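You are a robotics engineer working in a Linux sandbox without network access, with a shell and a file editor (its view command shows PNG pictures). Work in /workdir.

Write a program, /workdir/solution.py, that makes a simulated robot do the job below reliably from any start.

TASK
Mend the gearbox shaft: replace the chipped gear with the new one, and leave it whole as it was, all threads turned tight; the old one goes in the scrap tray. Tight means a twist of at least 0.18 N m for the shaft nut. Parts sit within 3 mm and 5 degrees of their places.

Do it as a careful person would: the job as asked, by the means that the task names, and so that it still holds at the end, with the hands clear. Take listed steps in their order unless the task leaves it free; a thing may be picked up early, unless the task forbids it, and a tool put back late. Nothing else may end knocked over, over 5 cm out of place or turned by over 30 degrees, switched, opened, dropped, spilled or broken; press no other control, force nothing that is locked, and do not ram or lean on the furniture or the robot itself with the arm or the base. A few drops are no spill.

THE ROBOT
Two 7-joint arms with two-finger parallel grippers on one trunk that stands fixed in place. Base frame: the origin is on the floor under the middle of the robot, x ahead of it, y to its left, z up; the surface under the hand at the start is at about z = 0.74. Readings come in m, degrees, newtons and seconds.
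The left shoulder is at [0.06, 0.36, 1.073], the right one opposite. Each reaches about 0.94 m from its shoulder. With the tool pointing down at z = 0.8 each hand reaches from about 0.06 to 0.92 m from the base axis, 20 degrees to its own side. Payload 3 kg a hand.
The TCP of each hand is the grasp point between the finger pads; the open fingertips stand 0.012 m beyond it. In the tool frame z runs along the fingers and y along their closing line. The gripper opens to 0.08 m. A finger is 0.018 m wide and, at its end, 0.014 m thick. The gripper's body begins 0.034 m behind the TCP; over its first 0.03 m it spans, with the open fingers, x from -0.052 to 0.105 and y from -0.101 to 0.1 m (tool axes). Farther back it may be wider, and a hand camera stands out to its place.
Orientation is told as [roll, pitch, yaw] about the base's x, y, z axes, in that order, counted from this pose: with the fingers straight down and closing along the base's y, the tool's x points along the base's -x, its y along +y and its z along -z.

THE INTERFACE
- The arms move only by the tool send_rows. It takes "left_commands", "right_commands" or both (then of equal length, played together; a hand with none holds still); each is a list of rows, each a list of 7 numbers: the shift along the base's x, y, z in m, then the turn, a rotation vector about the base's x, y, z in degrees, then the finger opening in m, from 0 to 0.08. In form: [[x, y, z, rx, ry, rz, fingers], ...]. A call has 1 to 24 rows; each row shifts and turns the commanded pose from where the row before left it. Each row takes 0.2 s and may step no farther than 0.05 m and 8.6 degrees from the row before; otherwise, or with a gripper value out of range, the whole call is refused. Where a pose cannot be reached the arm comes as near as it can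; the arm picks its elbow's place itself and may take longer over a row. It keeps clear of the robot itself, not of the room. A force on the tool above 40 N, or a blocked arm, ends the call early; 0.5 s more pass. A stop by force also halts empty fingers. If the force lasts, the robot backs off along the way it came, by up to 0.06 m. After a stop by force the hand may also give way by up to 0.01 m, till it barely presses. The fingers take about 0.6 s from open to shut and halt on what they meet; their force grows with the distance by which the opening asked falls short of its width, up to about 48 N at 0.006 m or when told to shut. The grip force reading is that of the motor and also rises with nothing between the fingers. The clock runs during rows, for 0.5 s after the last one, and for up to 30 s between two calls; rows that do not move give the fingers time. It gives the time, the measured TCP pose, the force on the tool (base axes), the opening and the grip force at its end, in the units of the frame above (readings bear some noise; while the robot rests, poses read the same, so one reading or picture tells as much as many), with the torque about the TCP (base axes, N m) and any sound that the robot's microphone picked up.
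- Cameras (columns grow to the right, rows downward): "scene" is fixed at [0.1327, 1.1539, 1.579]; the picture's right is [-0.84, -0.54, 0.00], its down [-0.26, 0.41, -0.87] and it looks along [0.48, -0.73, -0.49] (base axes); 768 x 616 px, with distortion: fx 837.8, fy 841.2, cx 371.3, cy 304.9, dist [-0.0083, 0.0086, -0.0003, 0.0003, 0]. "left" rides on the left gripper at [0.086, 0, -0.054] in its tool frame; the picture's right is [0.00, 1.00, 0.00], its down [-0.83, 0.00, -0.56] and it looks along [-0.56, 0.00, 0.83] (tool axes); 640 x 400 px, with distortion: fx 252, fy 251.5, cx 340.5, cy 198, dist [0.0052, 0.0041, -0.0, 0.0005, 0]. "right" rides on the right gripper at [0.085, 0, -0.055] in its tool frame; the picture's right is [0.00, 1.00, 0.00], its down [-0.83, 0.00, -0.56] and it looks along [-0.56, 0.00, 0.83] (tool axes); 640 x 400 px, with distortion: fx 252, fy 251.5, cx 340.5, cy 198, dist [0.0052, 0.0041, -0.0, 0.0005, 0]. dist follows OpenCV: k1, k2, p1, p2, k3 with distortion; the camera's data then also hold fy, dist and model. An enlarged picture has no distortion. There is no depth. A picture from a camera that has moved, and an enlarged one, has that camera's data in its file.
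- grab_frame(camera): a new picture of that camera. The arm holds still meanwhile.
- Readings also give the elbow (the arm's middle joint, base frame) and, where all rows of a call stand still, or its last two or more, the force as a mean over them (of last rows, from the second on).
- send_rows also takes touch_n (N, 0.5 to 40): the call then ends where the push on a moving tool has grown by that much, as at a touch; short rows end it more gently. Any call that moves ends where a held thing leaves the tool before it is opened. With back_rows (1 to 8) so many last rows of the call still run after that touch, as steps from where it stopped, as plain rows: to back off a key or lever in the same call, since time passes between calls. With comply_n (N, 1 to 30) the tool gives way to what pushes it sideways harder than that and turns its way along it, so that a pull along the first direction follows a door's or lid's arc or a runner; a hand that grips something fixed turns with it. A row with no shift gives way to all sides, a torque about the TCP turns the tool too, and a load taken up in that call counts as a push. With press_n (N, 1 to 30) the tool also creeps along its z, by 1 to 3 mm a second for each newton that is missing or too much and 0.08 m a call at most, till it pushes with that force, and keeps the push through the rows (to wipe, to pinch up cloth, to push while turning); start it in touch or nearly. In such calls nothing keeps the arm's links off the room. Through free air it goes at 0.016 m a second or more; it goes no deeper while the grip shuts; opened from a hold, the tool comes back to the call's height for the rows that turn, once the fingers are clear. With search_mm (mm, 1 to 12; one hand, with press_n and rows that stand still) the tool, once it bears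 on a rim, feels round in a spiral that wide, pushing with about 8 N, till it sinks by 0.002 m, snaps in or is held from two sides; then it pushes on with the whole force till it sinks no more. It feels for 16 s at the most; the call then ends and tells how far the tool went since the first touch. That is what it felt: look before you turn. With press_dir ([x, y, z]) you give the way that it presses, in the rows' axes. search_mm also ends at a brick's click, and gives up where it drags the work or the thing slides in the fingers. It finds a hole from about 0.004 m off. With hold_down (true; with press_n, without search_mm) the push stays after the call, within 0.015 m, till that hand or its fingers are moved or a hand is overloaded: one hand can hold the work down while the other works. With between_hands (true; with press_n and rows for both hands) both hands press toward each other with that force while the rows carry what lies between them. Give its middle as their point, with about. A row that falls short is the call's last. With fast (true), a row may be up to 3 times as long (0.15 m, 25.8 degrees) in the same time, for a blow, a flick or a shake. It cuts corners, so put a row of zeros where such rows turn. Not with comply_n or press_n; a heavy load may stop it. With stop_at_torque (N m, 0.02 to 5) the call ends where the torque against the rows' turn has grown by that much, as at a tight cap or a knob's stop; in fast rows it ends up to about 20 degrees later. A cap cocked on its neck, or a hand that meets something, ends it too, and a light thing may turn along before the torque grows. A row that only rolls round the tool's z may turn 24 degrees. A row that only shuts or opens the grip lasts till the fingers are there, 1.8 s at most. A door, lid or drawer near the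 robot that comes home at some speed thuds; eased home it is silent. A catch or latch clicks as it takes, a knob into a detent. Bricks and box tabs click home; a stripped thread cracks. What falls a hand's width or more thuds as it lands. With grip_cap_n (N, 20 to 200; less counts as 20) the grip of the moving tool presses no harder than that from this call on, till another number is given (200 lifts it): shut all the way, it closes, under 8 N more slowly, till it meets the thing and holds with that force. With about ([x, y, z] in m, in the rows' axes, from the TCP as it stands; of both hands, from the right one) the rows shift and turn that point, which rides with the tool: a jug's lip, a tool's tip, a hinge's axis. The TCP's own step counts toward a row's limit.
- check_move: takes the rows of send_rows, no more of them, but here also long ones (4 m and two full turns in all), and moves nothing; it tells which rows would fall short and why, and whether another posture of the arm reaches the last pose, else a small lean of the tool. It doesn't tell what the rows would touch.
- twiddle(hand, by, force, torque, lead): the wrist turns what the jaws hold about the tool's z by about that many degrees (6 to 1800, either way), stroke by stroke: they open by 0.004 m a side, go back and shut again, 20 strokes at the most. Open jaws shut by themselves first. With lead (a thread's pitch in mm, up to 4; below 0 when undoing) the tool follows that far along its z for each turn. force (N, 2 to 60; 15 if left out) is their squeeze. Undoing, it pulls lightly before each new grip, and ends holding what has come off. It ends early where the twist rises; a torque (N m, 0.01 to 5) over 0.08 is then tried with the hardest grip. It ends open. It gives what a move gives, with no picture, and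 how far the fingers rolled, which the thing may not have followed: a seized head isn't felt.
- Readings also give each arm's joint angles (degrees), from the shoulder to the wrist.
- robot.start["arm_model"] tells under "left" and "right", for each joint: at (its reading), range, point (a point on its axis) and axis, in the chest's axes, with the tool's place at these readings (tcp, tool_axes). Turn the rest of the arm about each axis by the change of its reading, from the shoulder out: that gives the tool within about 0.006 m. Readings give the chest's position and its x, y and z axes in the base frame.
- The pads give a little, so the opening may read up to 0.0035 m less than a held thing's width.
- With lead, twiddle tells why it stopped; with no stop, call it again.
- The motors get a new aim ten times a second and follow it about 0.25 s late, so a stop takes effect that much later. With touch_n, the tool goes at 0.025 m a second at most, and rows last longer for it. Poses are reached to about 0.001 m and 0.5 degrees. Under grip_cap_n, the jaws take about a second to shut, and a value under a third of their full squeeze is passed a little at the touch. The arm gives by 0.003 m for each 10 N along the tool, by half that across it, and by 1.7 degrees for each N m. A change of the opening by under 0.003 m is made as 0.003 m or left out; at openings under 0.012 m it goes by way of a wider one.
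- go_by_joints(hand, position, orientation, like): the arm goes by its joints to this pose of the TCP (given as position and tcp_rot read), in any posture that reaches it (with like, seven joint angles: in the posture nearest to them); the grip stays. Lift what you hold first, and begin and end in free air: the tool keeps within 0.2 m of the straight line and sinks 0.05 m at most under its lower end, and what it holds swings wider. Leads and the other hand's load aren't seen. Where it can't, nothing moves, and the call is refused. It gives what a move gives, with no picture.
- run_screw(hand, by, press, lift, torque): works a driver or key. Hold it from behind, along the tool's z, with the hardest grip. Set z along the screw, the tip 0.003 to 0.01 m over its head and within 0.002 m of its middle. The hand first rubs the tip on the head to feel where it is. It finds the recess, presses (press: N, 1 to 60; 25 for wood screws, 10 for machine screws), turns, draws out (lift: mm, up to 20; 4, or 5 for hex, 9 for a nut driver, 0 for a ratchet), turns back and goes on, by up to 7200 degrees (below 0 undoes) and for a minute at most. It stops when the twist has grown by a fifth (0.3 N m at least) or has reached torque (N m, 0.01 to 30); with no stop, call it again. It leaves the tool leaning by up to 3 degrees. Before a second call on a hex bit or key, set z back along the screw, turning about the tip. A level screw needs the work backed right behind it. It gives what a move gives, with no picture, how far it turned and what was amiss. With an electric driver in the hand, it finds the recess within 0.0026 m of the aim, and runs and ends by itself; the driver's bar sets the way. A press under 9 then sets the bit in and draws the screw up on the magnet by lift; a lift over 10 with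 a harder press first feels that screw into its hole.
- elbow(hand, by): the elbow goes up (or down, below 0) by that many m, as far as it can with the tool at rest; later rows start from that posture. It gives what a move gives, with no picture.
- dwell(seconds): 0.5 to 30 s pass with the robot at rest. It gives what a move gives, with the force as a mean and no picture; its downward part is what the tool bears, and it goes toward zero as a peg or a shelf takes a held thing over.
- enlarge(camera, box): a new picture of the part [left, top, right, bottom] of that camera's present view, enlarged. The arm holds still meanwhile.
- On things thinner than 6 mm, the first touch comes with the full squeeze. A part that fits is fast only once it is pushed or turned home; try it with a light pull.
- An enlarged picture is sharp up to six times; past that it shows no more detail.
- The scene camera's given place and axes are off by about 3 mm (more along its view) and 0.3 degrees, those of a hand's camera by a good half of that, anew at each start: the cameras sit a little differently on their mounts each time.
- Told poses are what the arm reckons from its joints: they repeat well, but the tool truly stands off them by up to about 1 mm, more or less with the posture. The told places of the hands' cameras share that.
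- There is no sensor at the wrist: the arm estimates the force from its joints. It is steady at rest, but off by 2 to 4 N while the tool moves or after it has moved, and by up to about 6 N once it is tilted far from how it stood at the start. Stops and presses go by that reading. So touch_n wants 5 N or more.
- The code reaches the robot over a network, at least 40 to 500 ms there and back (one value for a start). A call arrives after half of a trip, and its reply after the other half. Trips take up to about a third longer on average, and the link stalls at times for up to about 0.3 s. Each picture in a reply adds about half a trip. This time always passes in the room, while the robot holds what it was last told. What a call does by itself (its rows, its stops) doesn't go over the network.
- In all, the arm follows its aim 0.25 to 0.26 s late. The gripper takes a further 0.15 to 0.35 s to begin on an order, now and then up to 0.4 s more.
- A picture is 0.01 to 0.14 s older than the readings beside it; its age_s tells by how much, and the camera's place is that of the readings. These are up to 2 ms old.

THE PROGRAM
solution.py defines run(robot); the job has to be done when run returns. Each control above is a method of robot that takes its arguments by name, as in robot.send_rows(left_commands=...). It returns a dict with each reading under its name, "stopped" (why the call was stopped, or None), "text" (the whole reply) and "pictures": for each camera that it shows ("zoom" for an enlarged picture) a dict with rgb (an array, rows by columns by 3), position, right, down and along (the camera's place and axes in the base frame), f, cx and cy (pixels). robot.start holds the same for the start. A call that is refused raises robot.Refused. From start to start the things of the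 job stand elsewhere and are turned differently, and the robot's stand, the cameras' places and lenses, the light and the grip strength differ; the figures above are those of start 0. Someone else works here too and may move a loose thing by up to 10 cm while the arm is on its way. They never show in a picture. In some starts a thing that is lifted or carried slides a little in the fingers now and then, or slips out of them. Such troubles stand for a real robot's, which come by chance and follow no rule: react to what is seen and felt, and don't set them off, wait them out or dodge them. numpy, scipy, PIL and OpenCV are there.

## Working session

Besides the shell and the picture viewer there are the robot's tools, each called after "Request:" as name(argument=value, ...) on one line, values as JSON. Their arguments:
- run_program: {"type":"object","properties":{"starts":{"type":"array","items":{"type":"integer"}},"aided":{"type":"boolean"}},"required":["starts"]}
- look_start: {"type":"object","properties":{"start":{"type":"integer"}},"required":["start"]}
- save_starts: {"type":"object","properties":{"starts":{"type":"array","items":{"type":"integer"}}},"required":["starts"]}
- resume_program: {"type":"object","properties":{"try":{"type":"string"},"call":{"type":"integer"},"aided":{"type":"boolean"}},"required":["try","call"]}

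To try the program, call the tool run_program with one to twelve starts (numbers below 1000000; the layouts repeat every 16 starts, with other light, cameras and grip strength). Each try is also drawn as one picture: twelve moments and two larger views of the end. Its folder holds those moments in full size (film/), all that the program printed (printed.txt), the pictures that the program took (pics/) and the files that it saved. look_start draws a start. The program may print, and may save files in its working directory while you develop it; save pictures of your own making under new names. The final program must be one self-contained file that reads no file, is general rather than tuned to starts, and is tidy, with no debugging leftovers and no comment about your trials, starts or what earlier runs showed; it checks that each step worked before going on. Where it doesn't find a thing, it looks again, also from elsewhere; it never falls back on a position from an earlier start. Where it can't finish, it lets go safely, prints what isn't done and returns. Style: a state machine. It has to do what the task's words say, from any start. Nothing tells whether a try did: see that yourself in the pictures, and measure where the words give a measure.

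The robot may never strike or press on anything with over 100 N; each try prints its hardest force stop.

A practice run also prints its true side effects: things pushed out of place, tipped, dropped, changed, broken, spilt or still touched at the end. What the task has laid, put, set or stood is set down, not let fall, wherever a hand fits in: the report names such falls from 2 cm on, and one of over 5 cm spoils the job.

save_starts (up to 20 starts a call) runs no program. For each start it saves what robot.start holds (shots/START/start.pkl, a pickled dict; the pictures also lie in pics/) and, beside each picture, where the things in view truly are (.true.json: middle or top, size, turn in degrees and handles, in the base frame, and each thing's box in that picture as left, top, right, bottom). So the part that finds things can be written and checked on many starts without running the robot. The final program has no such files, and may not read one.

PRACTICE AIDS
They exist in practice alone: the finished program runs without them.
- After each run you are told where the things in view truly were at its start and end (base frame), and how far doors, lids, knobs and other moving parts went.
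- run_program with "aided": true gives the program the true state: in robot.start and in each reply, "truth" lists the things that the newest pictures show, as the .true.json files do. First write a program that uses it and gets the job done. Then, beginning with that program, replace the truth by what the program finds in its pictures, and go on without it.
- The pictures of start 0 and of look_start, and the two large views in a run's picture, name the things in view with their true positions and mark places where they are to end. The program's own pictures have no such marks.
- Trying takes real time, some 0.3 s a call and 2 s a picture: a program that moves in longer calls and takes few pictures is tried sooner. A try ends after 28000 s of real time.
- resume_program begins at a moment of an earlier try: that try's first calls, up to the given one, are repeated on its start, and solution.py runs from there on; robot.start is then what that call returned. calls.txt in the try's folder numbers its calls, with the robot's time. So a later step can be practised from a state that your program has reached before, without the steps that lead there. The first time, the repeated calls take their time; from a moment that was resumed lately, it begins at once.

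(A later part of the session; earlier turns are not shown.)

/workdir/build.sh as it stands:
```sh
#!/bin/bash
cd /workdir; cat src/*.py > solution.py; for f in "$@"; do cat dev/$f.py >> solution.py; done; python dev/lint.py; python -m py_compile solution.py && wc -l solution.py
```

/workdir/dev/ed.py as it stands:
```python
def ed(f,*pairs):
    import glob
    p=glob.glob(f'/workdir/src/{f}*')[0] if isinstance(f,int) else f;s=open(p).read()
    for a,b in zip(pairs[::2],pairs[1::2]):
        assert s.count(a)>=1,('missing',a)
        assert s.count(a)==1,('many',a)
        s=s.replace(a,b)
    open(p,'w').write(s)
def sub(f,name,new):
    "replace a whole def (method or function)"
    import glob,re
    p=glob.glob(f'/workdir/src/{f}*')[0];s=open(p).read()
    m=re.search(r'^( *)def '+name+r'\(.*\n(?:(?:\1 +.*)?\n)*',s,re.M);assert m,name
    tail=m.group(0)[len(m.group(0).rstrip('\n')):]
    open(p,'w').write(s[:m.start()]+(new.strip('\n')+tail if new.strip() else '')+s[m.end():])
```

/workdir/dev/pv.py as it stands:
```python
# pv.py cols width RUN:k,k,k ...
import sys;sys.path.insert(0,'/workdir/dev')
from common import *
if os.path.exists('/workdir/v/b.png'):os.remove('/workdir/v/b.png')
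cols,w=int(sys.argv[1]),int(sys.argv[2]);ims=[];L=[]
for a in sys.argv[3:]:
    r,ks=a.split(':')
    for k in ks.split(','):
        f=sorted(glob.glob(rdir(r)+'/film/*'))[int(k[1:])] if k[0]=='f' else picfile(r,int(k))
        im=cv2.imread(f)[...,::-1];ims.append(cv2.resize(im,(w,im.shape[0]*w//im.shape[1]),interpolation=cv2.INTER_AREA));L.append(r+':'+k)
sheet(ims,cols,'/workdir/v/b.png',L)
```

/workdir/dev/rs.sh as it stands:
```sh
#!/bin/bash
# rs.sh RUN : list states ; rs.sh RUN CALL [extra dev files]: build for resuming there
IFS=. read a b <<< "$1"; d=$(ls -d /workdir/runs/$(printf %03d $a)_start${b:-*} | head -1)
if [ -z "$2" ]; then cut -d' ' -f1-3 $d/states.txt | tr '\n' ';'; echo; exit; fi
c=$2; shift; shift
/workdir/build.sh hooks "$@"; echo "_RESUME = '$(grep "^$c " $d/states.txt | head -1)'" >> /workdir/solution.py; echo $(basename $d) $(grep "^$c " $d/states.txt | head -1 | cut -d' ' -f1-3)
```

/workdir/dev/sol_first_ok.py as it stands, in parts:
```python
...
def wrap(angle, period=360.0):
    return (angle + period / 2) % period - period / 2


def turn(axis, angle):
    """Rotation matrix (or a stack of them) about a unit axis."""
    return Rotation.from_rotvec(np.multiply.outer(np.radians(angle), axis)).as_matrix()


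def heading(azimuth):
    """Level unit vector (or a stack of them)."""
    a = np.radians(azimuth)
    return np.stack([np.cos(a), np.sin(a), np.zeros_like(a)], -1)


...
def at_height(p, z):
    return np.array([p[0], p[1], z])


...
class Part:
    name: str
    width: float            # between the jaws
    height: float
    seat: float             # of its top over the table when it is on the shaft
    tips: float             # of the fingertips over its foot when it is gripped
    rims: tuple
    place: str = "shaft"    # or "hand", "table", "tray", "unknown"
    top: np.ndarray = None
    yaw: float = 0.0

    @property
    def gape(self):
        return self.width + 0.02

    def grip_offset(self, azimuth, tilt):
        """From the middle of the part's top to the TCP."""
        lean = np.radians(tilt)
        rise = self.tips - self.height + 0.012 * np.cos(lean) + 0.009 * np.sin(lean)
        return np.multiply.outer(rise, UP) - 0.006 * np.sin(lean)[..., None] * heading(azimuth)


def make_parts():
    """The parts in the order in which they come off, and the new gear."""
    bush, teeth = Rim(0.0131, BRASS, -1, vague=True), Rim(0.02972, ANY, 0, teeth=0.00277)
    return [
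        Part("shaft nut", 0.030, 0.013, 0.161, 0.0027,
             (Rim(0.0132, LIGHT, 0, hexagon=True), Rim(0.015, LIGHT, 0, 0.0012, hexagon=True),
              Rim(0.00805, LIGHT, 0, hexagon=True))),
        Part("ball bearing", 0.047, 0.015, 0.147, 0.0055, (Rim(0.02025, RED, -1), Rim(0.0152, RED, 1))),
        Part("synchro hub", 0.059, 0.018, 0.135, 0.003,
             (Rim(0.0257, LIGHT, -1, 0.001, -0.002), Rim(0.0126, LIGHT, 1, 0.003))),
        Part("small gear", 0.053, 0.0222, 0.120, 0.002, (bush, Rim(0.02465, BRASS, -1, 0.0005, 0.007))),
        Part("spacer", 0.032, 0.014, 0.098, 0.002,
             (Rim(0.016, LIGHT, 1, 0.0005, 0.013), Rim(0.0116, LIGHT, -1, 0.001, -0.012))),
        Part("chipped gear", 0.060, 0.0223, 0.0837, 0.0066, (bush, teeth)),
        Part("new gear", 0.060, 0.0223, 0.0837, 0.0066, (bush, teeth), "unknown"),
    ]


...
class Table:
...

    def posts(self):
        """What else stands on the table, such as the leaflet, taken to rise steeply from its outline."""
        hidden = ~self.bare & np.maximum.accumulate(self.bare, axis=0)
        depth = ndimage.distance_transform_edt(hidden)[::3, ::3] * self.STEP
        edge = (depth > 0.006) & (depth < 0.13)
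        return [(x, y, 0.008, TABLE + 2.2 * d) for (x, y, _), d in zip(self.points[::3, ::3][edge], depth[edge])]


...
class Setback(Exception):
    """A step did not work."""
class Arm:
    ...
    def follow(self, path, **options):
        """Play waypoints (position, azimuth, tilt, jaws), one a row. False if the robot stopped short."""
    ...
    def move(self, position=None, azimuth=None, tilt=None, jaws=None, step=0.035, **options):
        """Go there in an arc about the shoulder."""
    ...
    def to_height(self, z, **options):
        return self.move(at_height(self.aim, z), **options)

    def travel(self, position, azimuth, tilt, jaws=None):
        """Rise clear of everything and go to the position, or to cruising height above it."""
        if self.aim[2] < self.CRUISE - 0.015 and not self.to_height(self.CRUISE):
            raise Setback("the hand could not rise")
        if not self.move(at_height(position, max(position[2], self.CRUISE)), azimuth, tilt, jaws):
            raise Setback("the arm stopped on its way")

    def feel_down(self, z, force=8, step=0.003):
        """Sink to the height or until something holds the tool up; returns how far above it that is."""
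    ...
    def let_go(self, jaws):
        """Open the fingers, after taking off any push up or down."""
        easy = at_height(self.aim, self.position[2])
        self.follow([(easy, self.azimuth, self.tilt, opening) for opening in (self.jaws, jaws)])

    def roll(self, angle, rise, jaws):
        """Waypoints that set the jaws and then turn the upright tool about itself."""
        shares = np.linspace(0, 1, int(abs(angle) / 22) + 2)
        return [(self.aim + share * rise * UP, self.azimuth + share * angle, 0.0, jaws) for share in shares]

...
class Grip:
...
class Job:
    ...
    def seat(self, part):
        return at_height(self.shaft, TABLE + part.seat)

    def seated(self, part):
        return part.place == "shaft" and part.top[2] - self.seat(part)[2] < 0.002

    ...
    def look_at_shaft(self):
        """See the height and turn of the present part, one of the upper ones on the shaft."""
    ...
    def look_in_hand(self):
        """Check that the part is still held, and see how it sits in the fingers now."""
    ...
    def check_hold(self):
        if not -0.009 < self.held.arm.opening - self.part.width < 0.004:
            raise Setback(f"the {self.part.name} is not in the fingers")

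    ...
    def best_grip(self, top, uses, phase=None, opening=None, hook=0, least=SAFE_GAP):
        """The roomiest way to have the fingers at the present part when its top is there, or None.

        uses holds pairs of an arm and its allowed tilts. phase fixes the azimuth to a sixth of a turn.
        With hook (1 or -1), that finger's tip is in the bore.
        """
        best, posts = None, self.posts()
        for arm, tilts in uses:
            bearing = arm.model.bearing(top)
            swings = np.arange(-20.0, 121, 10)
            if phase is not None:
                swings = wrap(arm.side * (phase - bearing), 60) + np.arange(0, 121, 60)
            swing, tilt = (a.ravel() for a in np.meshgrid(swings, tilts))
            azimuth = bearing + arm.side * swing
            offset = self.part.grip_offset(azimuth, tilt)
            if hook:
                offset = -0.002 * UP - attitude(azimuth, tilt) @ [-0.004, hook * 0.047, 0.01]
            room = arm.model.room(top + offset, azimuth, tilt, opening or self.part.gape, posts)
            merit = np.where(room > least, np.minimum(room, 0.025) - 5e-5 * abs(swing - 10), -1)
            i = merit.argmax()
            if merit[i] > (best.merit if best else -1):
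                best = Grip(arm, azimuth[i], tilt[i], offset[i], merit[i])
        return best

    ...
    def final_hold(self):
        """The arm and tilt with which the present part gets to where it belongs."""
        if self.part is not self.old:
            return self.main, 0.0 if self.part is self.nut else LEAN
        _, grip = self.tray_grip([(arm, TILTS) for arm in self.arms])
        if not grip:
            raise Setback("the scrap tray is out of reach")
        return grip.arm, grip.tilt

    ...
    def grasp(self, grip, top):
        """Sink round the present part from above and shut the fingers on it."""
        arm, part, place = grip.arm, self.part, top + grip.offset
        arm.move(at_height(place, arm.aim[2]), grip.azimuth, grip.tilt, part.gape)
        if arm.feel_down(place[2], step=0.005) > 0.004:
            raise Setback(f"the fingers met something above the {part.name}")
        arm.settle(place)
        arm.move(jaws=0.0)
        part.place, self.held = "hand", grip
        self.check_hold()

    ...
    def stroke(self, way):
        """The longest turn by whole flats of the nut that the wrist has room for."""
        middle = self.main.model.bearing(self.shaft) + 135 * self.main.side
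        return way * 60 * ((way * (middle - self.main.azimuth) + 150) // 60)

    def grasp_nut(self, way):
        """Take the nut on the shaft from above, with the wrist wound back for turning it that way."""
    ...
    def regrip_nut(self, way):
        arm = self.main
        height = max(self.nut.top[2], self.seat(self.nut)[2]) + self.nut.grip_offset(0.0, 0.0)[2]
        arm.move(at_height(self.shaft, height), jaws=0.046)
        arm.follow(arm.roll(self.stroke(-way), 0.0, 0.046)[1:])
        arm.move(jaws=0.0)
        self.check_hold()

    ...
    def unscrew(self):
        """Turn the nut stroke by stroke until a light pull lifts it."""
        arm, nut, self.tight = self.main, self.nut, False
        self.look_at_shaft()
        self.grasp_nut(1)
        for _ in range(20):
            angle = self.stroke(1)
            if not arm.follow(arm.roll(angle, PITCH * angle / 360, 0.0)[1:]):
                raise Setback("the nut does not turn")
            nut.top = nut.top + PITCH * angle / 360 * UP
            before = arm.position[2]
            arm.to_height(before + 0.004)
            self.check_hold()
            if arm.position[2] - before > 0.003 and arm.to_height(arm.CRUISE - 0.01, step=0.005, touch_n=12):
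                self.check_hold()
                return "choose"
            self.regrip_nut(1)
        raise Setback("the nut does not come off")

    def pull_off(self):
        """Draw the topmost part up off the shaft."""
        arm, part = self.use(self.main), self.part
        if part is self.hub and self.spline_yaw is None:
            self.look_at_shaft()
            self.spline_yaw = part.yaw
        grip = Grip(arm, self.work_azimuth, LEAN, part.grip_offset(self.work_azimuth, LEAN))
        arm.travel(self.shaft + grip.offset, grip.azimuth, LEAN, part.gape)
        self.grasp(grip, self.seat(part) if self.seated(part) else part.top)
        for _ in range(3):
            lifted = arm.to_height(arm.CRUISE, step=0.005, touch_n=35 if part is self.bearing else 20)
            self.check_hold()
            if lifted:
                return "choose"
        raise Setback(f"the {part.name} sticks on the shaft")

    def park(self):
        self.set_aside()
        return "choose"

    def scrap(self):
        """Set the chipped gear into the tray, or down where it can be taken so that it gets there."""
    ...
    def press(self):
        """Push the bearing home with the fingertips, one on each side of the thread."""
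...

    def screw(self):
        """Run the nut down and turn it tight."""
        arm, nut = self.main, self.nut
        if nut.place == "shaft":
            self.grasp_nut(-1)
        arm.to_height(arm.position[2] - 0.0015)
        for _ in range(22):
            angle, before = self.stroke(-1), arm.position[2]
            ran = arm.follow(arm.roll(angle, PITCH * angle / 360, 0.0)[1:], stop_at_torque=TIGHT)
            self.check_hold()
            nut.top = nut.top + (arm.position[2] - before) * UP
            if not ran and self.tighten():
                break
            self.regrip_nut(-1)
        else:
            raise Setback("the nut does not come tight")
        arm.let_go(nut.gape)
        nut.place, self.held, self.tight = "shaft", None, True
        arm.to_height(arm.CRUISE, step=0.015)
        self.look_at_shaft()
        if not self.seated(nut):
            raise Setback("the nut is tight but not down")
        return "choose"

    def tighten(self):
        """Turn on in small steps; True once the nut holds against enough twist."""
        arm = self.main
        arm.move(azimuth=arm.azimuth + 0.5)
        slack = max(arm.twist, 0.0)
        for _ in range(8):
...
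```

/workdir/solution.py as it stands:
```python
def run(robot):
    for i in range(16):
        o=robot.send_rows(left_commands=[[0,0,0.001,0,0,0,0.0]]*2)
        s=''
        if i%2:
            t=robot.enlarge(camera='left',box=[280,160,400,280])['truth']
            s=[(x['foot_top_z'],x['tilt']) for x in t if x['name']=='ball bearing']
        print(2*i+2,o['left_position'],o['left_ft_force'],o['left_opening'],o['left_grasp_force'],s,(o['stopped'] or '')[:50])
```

```bash
cd /workdir && cat > dev/x1.py <<'E'
def _x(self):
    arm, part = self.main, self.part
    def P(t): print(t, (arm.position[2]*1000).round(1), arm.force[2], round(arm.twist,2), arm.opening)
    def H():
        arm.let_go(part.gape); arm.to_height(arm.CRUISE); self.look_at_shaft(); print('bearing', ((part.top - self.seat(part))*1000).round(1))
    for mode in ('up', 'uproll', 'uproll'):
        az = self.work_azimuth + 20
        grip = Grip(arm, az, 0.0, part.grip_offset(az, 0.0) - 0.002*UP)
        arm.travel(self.shaft, az, 0.0, part.gape)
        self.grasp(grip, at_height(self.shaft, part.top[2])); P(mode)
        for i in range(8):
            if mode == 'up': arm.to_height(arm.aim[2] + 0.002, step=0.0011)
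            else: arm.move(arm.aim + 0.002*UP, arm.azimuth + 20)
            P(i)
            if arm.opening < .03: break
        H()
Job.pull_off = _x
E
dev/rs.sh 20.14 93 x1 | tail -1
```

```text
020_start14 93 pull_off ball_bearing
```

Request:
resume_program(try="020_start14", call=93, aided=true)

```text
start 14: the program crashed; ended at 206 s after 17 calls; force stops 0; side effects: none; picture: runs/024_start14/film.png
truly, at the start (base frame, m): large gear middle [0.82, 0.12, 0.778], turned -90.0 degrees; synchro hub middle [0.82, 0.12, 0.795], turned -90.0 degrees; brass synchro ring middle [0.82, 0.12, 0.805], turned -90.0 degrees; new gear middle [0.682, -0.118, 0.751], turned 41.0 degrees; black spacer middle [0.82, 0.12, 0.831], turned -90.0 degrees; small gear middle [0.82, 0.12, 0.849], turned -90.0 degrees; synchro hub middle [0.82, 0.12, 0.866], turned -90.0 degrees; ball bearing middle [0.82, 0.12, 0.88], turned -90.0 degrees; shaft nut middle [0.82, 0.12, 0.895], turned -90.0 degrees; chipped gear middle [0.82, 0.12, 0.813], turned -90.0 degrees; scrap tray top [0.825, -0.081, 0.744], turned -96.0 degrees
truly, at the end (base frame, m): 
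up 887.2 1.5 -0.03 0.0452
0 887.2 -2.7 0.0 0.0452
1 887.2 -6.5 0.07 0.0452
2 887.3 -10.2 0.13 0.0452
3 887.5 -16.3 0.09 0.0452
4 889.1 -19.7 -0.15 0.0452
5 891.9 -21.1 -0.08 0.0452
6 897.5 -19.5 -0.23 0.0452
7 903.6 -0.6 0.03 0.0452
calls 110 sim 206 real 44
Traceback (most recent call last):
  File "solution.py", line 1184, in run
    try: (_resume if _RESUME else _run)(_Spy(robot))
         ~~~~~~~~~~~~~~~~~~~~~~~~~~~~~~^^^^^^^^^^^^^
  File "solution.py", line 1208, in _resume
    job.run()
    ~~~~~~~^^
  File "solution.py", line 586, in run
    state = getattr(self, state)()
  File "solution.py", line 1224, in _x
    H()
    ~^^
  File "solution.py", line 1213, in H
    arm.let_go(part.gape); arm.to_height(arm.CRUISE); self.look_at_shaft(); print('bearing', ((part.top - self.seat(part))*1000).round(1))
                                                      ~~~~~~~~~~~~~~~~~~^^
  File "solution.py", line 662, in look_at_shaft
    seen = fit_outline(view, part.rims, top, 0.005, (0.0, -0.005, 0.005))
  File "solution.py", line 1165, in fit_outline
    s = _fit(view, rims, top, *a, **k); name = _J[0].part.name if _J[0].part else 'ball bearing'; t = _T.get(name); e = ''
                                                                  ^^^^^^^^^^
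AttributeError: 'NoneType' object has no attribute 'part'
```

```bash
cd /workdir && cat > dev/x1.py <<'E'
def _x(self):
    _J[0] = self
    arm, part = self.main, self.part
    def P(t): print(f'({arm.position[2]*1000:.1f} {arm.force[2]} {arm.twist:.2f} {arm.opening*1000:.1f})', end=' ')
    for mode, tilt, dz, fw in (('up', 0., -.002, 0), ('roll', 0., -.002, 0), ('up', 42., -.002, 0.002), ('up', 42., -.002, -0.003),  ('up', 20., -.002, 0)):
        az = self.work_azimuth + 10
        grip = Grip(arm, az, tilt, part.grip_offset(az, tilt) + dz*UP + fw*heading(az))
        arm.travel(self.shaft, az, tilt, part.gape)
        self.grasp(grip, self.seat(part)); print(mode, tilt, fw); P(mode)
        for i in range(10):
            if mode == 'up': arm.to_height(arm.aim[2] + 0.002, step=0.0011)
            else: arm.move(arm.aim + 0.002*UP, arm.azimuth + 20)
            P(i)
            if arm.opening < .03: break
        self.held.offset = o = turn(UP, arm.azimuth - az) @ self.held.offset
        if arm.opening > .03:
            self.look_in_hand(); print('\nslid', ((self.held.offset - o)*1000).round(1))
            arm.feel_down(arm.aim[2] - .012)
        arm.let_go(part.gape); arm.to_height(arm.CRUISE); part.place = 'shaft'
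        try: self.press()
        except Setback as e: print(e)
        print('after press', ((part.top - self.seat(part))*1000).round(1))
    arm.travel(self.shaft, az, 0., .04); arm.to_height(TABLE + .149 + .012); arm.move(jaws=0.)
    for i in range(11):
        arm.to_height(arm.aim[2] + 0.002, step=0.0011); P(i)
Job.pull_off = _x
E
dev/rs.sh 20.14 93 x1 | tail -1
```

```text
020_start14 93 pull_off ball_bearing
```

Request:
resume_program(try="020_start14", call=93, aided=true)

```text
start 14: the program ran to its end; ended at 373 s after 132 calls; force stops 1, the hardest at 44 N; side effects: none; picture: runs/025_start14/film.png
truly, at the start (base frame, m): large gear middle [0.82, 0.12, 0.778], turned -90.0 degrees; synchro hub middle [0.82, 0.12, 0.795], turned -90.0 degrees; brass synchro ring middle [0.82, 0.12, 0.805], turned -90.0 degrees; new gear middle [0.682, -0.118, 0.751], turned 41.0 degrees; black spacer middle [0.82, 0.12, 0.831], turned -90.0 degrees; small gear middle [0.82, 0.12, 0.849], turned -90.0 degrees; synchro hub middle [0.82, 0.12, 0.866], turned -90.0 degrees; ball bearing middle [0.82, 0.12, 0.88], turned -90.0 degrees; shaft nut middle [0.82, 0.12, 0.895], turned -90.0 degrees; chipped gear middle [0.82, 0.12, 0.813], turned -90.0 degrees; scrap tray top [0.825, -0.081, 0.744], turned -96.0 degrees
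truly, at the end (base frame, m): 
up 0.0 0
(887.3 1.5 0.01 46.2) (887.3 -2.7 -0.03 46.2) (887.3 -8.3 0.00 46.2) (887.3 -14.0 0.02 46.2) (887.9 -18.0 -0.06 46.2) (889.8 -17.8 -0.13 46.2) (891.9 -20.2 -0.31 46.2) (894.0 -21.2 -0.22 46.2) (901.1 -8.4 -0.26 46.2) (905.6 -1.0 -0.01 46.2) (907.0 -1.9 -0.19 46.2) 
slid [-0.7  0.2  0. ]
after press [ 0.4  0.2 -0.5]
roll 0.0 0
(888.0 -0.4 -0.09 46.2) (888.1 -3.2 -0.28 46.2) (888.8 -9.2 0.03 46.2) (890.2 -11.4 -0.31 46.2) (892.2 -13.0 -0.25 46.2) (894.6 -13.7 -0.20 46.2) (897.2 -13.2 -0.24 46.2) (902.8 -0.9 -0.04 46.2) (904.6 -2.1 -0.11 46.2) (906.4 -1.6 -0.12 46.2) (908.6 -1.1 -0.20 46.2) 
slid [0.9 0.6 0.6]
after press [ 0.4  0.  -0.5]
up 42.0 0.002
(890.4 1.3 -0.24 45.2) (890.4 -3.5 -0.24 45.2) (890.4 -10.3 -0.21 45.2) (890.4 -14.7 -0.17 44.9) (891.6 -17.9 -0.32 44.9) (893.9 -19.1 -0.27 44.9) (895.5 -19.1 -0.27 44.9) (897.7 -20.7 -0.47 44.9) (903.3 3.2 -0.26 44.9) (903.3 1.9 -0.25 44.9) (911.3 -2.3 -0.55 44.9) 
slid [ 0.2 -0.4  0.6]
after press [ 0.3  0.  -0.6]
up 42.0 -0.003
(889.7 0.2 -0.27 44.9) (889.8 -2.9 -0.21 44.9) (889.8 -5.9 -0.10 44.9) (889.9 -12.8 -0.13 44.9) (890.7 -18.3 -0.21 44.9) (891.9 -19.3 -0.15 44.9) (893.9 -19.4 -0.09 44.9) (900.7 -15.3 -0.40 44.9) (905.9 -0.2 -0.14 44.9) (907.9 -1.7 -0.29 44.9) (910.3 -2.4 -0.49 44.9) 
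slid [-0.7 -0.3 -0.6]
after press [ 0.4 -0.  -0.7]
up 20.0 0
(889.4 1.5 -0.07 44.9) (889.4 -2.7 -0.12 44.9) (889.4 -8.1 -0.05 44.9) (889.4 -14.3 -0.06 44.9) (889.9 -18.2 -0.08 44.9) (892.0 -19.4 -0.14 44.9) (894.3 -19.7 -0.20 44.9) (896.4 -20.0 -0.23 44.9) (901.4 -9.6 -0.47 44.9) (907.3 -1.0 -0.27 44.9) (908.8 -1.7 -0.29 44.9) 
slid [-0.3  0.1 -0.3]
after press [ 0.4  0.  -0.5]
(900.5 -3.7 -0.22 15.3) (900.5 -9.7 -0.19 15.3) (900.5 -15.8 -0.27 15.3) (900.5 -20.6 -0.27 15.3) (900.5 -22.4 -0.16 15.3) (900.5 -26.7 -0.15 15.3) (900.5 -29.7 -0.22 15.3) (900.5 -32.4 -0.09 15.3) (900.6 -35.5 -0.15 15.3) (900.7 -38.5 -0.21 15.3) (900.8 -10.2 -0.22 15.3) calls 225 sim 373 real 361
```

```bash
cd /workdir && python - <<'E'
import sys;sys.path.insert(0,'/workdir/dev')
from ed import *
ed(15,'0.015, 0.147, 0.0055,','0.015, 0.147, 0.0045,')
sub(40,'pull_off','''
    def pull_off(self):
        """Draw the topmost part up off the shaft."""
        arm, part = self.use(self.main), self.part
        if part is self.hub and self.spline_yaw is None:
            self.look_at_shaft()
            self.spline_yaw = part.yaw
        azimuth, tilt = self.work_azimuth, self.work_tilt
        grip = Grip(arm, azimuth, tilt, part.grip_offset(azimuth, tilt))
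        arm.travel(self.shaft + grip.offset, azimuth, tilt, part.width + 0.009 if part is self.bearing else part.gape)
        self.grasp(grip, self.seat(part) if self.seated(part) else part.top)
        if part is self.bearing:    # turning it to and fro eases its press fit
            for swing in (70, 0):
                arm.move(arm.aim + 0.011 * UP, azimuth + swing * arm.side, touch_n=33)
        for _ in range(3):
            self.check_hold()
            if arm.to_height(arm.CRUISE, step=0.005, touch_n=25):
                self.check_hold()
                return "choose"
        raise Setback(f"the {part.name} sticks on the shaft")
''')
ed(40,"arm.move(at_height(place, arm.aim[2]), grip.azimuth, grip.tilt, part.gape)","arm.move(at_height(place, arm.aim[2]), grip.azimuth, grip.tilt, min(arm.jaws, part.gape))",
"return self.main, 0.0 if self.part is self.nut else LEAN","return self.main, self.work_tilt",
"""    def posts(self):""","""    @property
    def work_tilt(self):
        return 0.0 if self.part in (self.nut, self.bearing) else LEAN

    def posts(self):""",
"""            i = merit.argmax()
""","""            if phase is not None and self.part is self.hub:     # its three keys go back as they were if they can
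                merit += 0.03 * ((room > least) & (abs(wrap(azimuth - phase, 120)) < 1))
            i = merit.argmax()
""")
sub(40,'screw','''
    def screw(self):
        """Run the nut down and turn it tight."""
        arm, nut = self.main, self.nut
        if nut.place == "shaft":
            self.look_at_shaft()
            self.grasp_nut(-1)
        arm.to_height(arm.position[2] - 0.0015)
        for _ in range(22):
            angle, idle = self.stroke(-1), arm.twist
            ran = arm.follow(arm.roll(angle, PITCH * angle / 360, 0.0)[1:], stop_at_torque=TIGHT)
            self.check_hold()
            for _ in range(0 if ran else 6):
                if arm.twist - idle < TIGHT + 0.15:
                    arm.move(azimuth=arm.azimuth - 0.8)
            nut.top, loaded = nut.top + PITCH * angle / 360 * ran * UP, arm.twist
            arm.let_go(0.046)
            if not ran and loaded - arm.twist > TIGHT:
                break
            self.regrip_nut(-1)
        else:
            raise Setback("the nut does not come tight")
        nut.place, self.held, self.tight = "shaft", None, True
        arm.to_height(arm.CRUISE, step=0.015)
        self.look_at_shaft()
        if not self.seated(nut):
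            raise Setback("the nut is tight but not down")
        return "choose"
''')
sub(40,'tighten','')
ed(40,"""        arm.move(at_height(self.shaft, height), jaws=0.046)
        arm.follow(arm.roll(self.stroke(-way), 0.0, 0.046)[1:])
""","""        turn_back = arm.roll(self.stroke(-way), 0.0, arm.jaws)
        arm.follow([(at_height(self.shaft, height), *rest) for _, *rest in turn_back])
""","""            self.regrip_nut(1)
""","""            arm.let_go(0.046)
            self.regrip_nut(1)
""")
E
./build.sh hooks; python dev/pv.py 3 420 20.14:f6,f8,f11
```

```text
unused ['STATES']
long 310 121
long 1019 125
1212 solution.py
```

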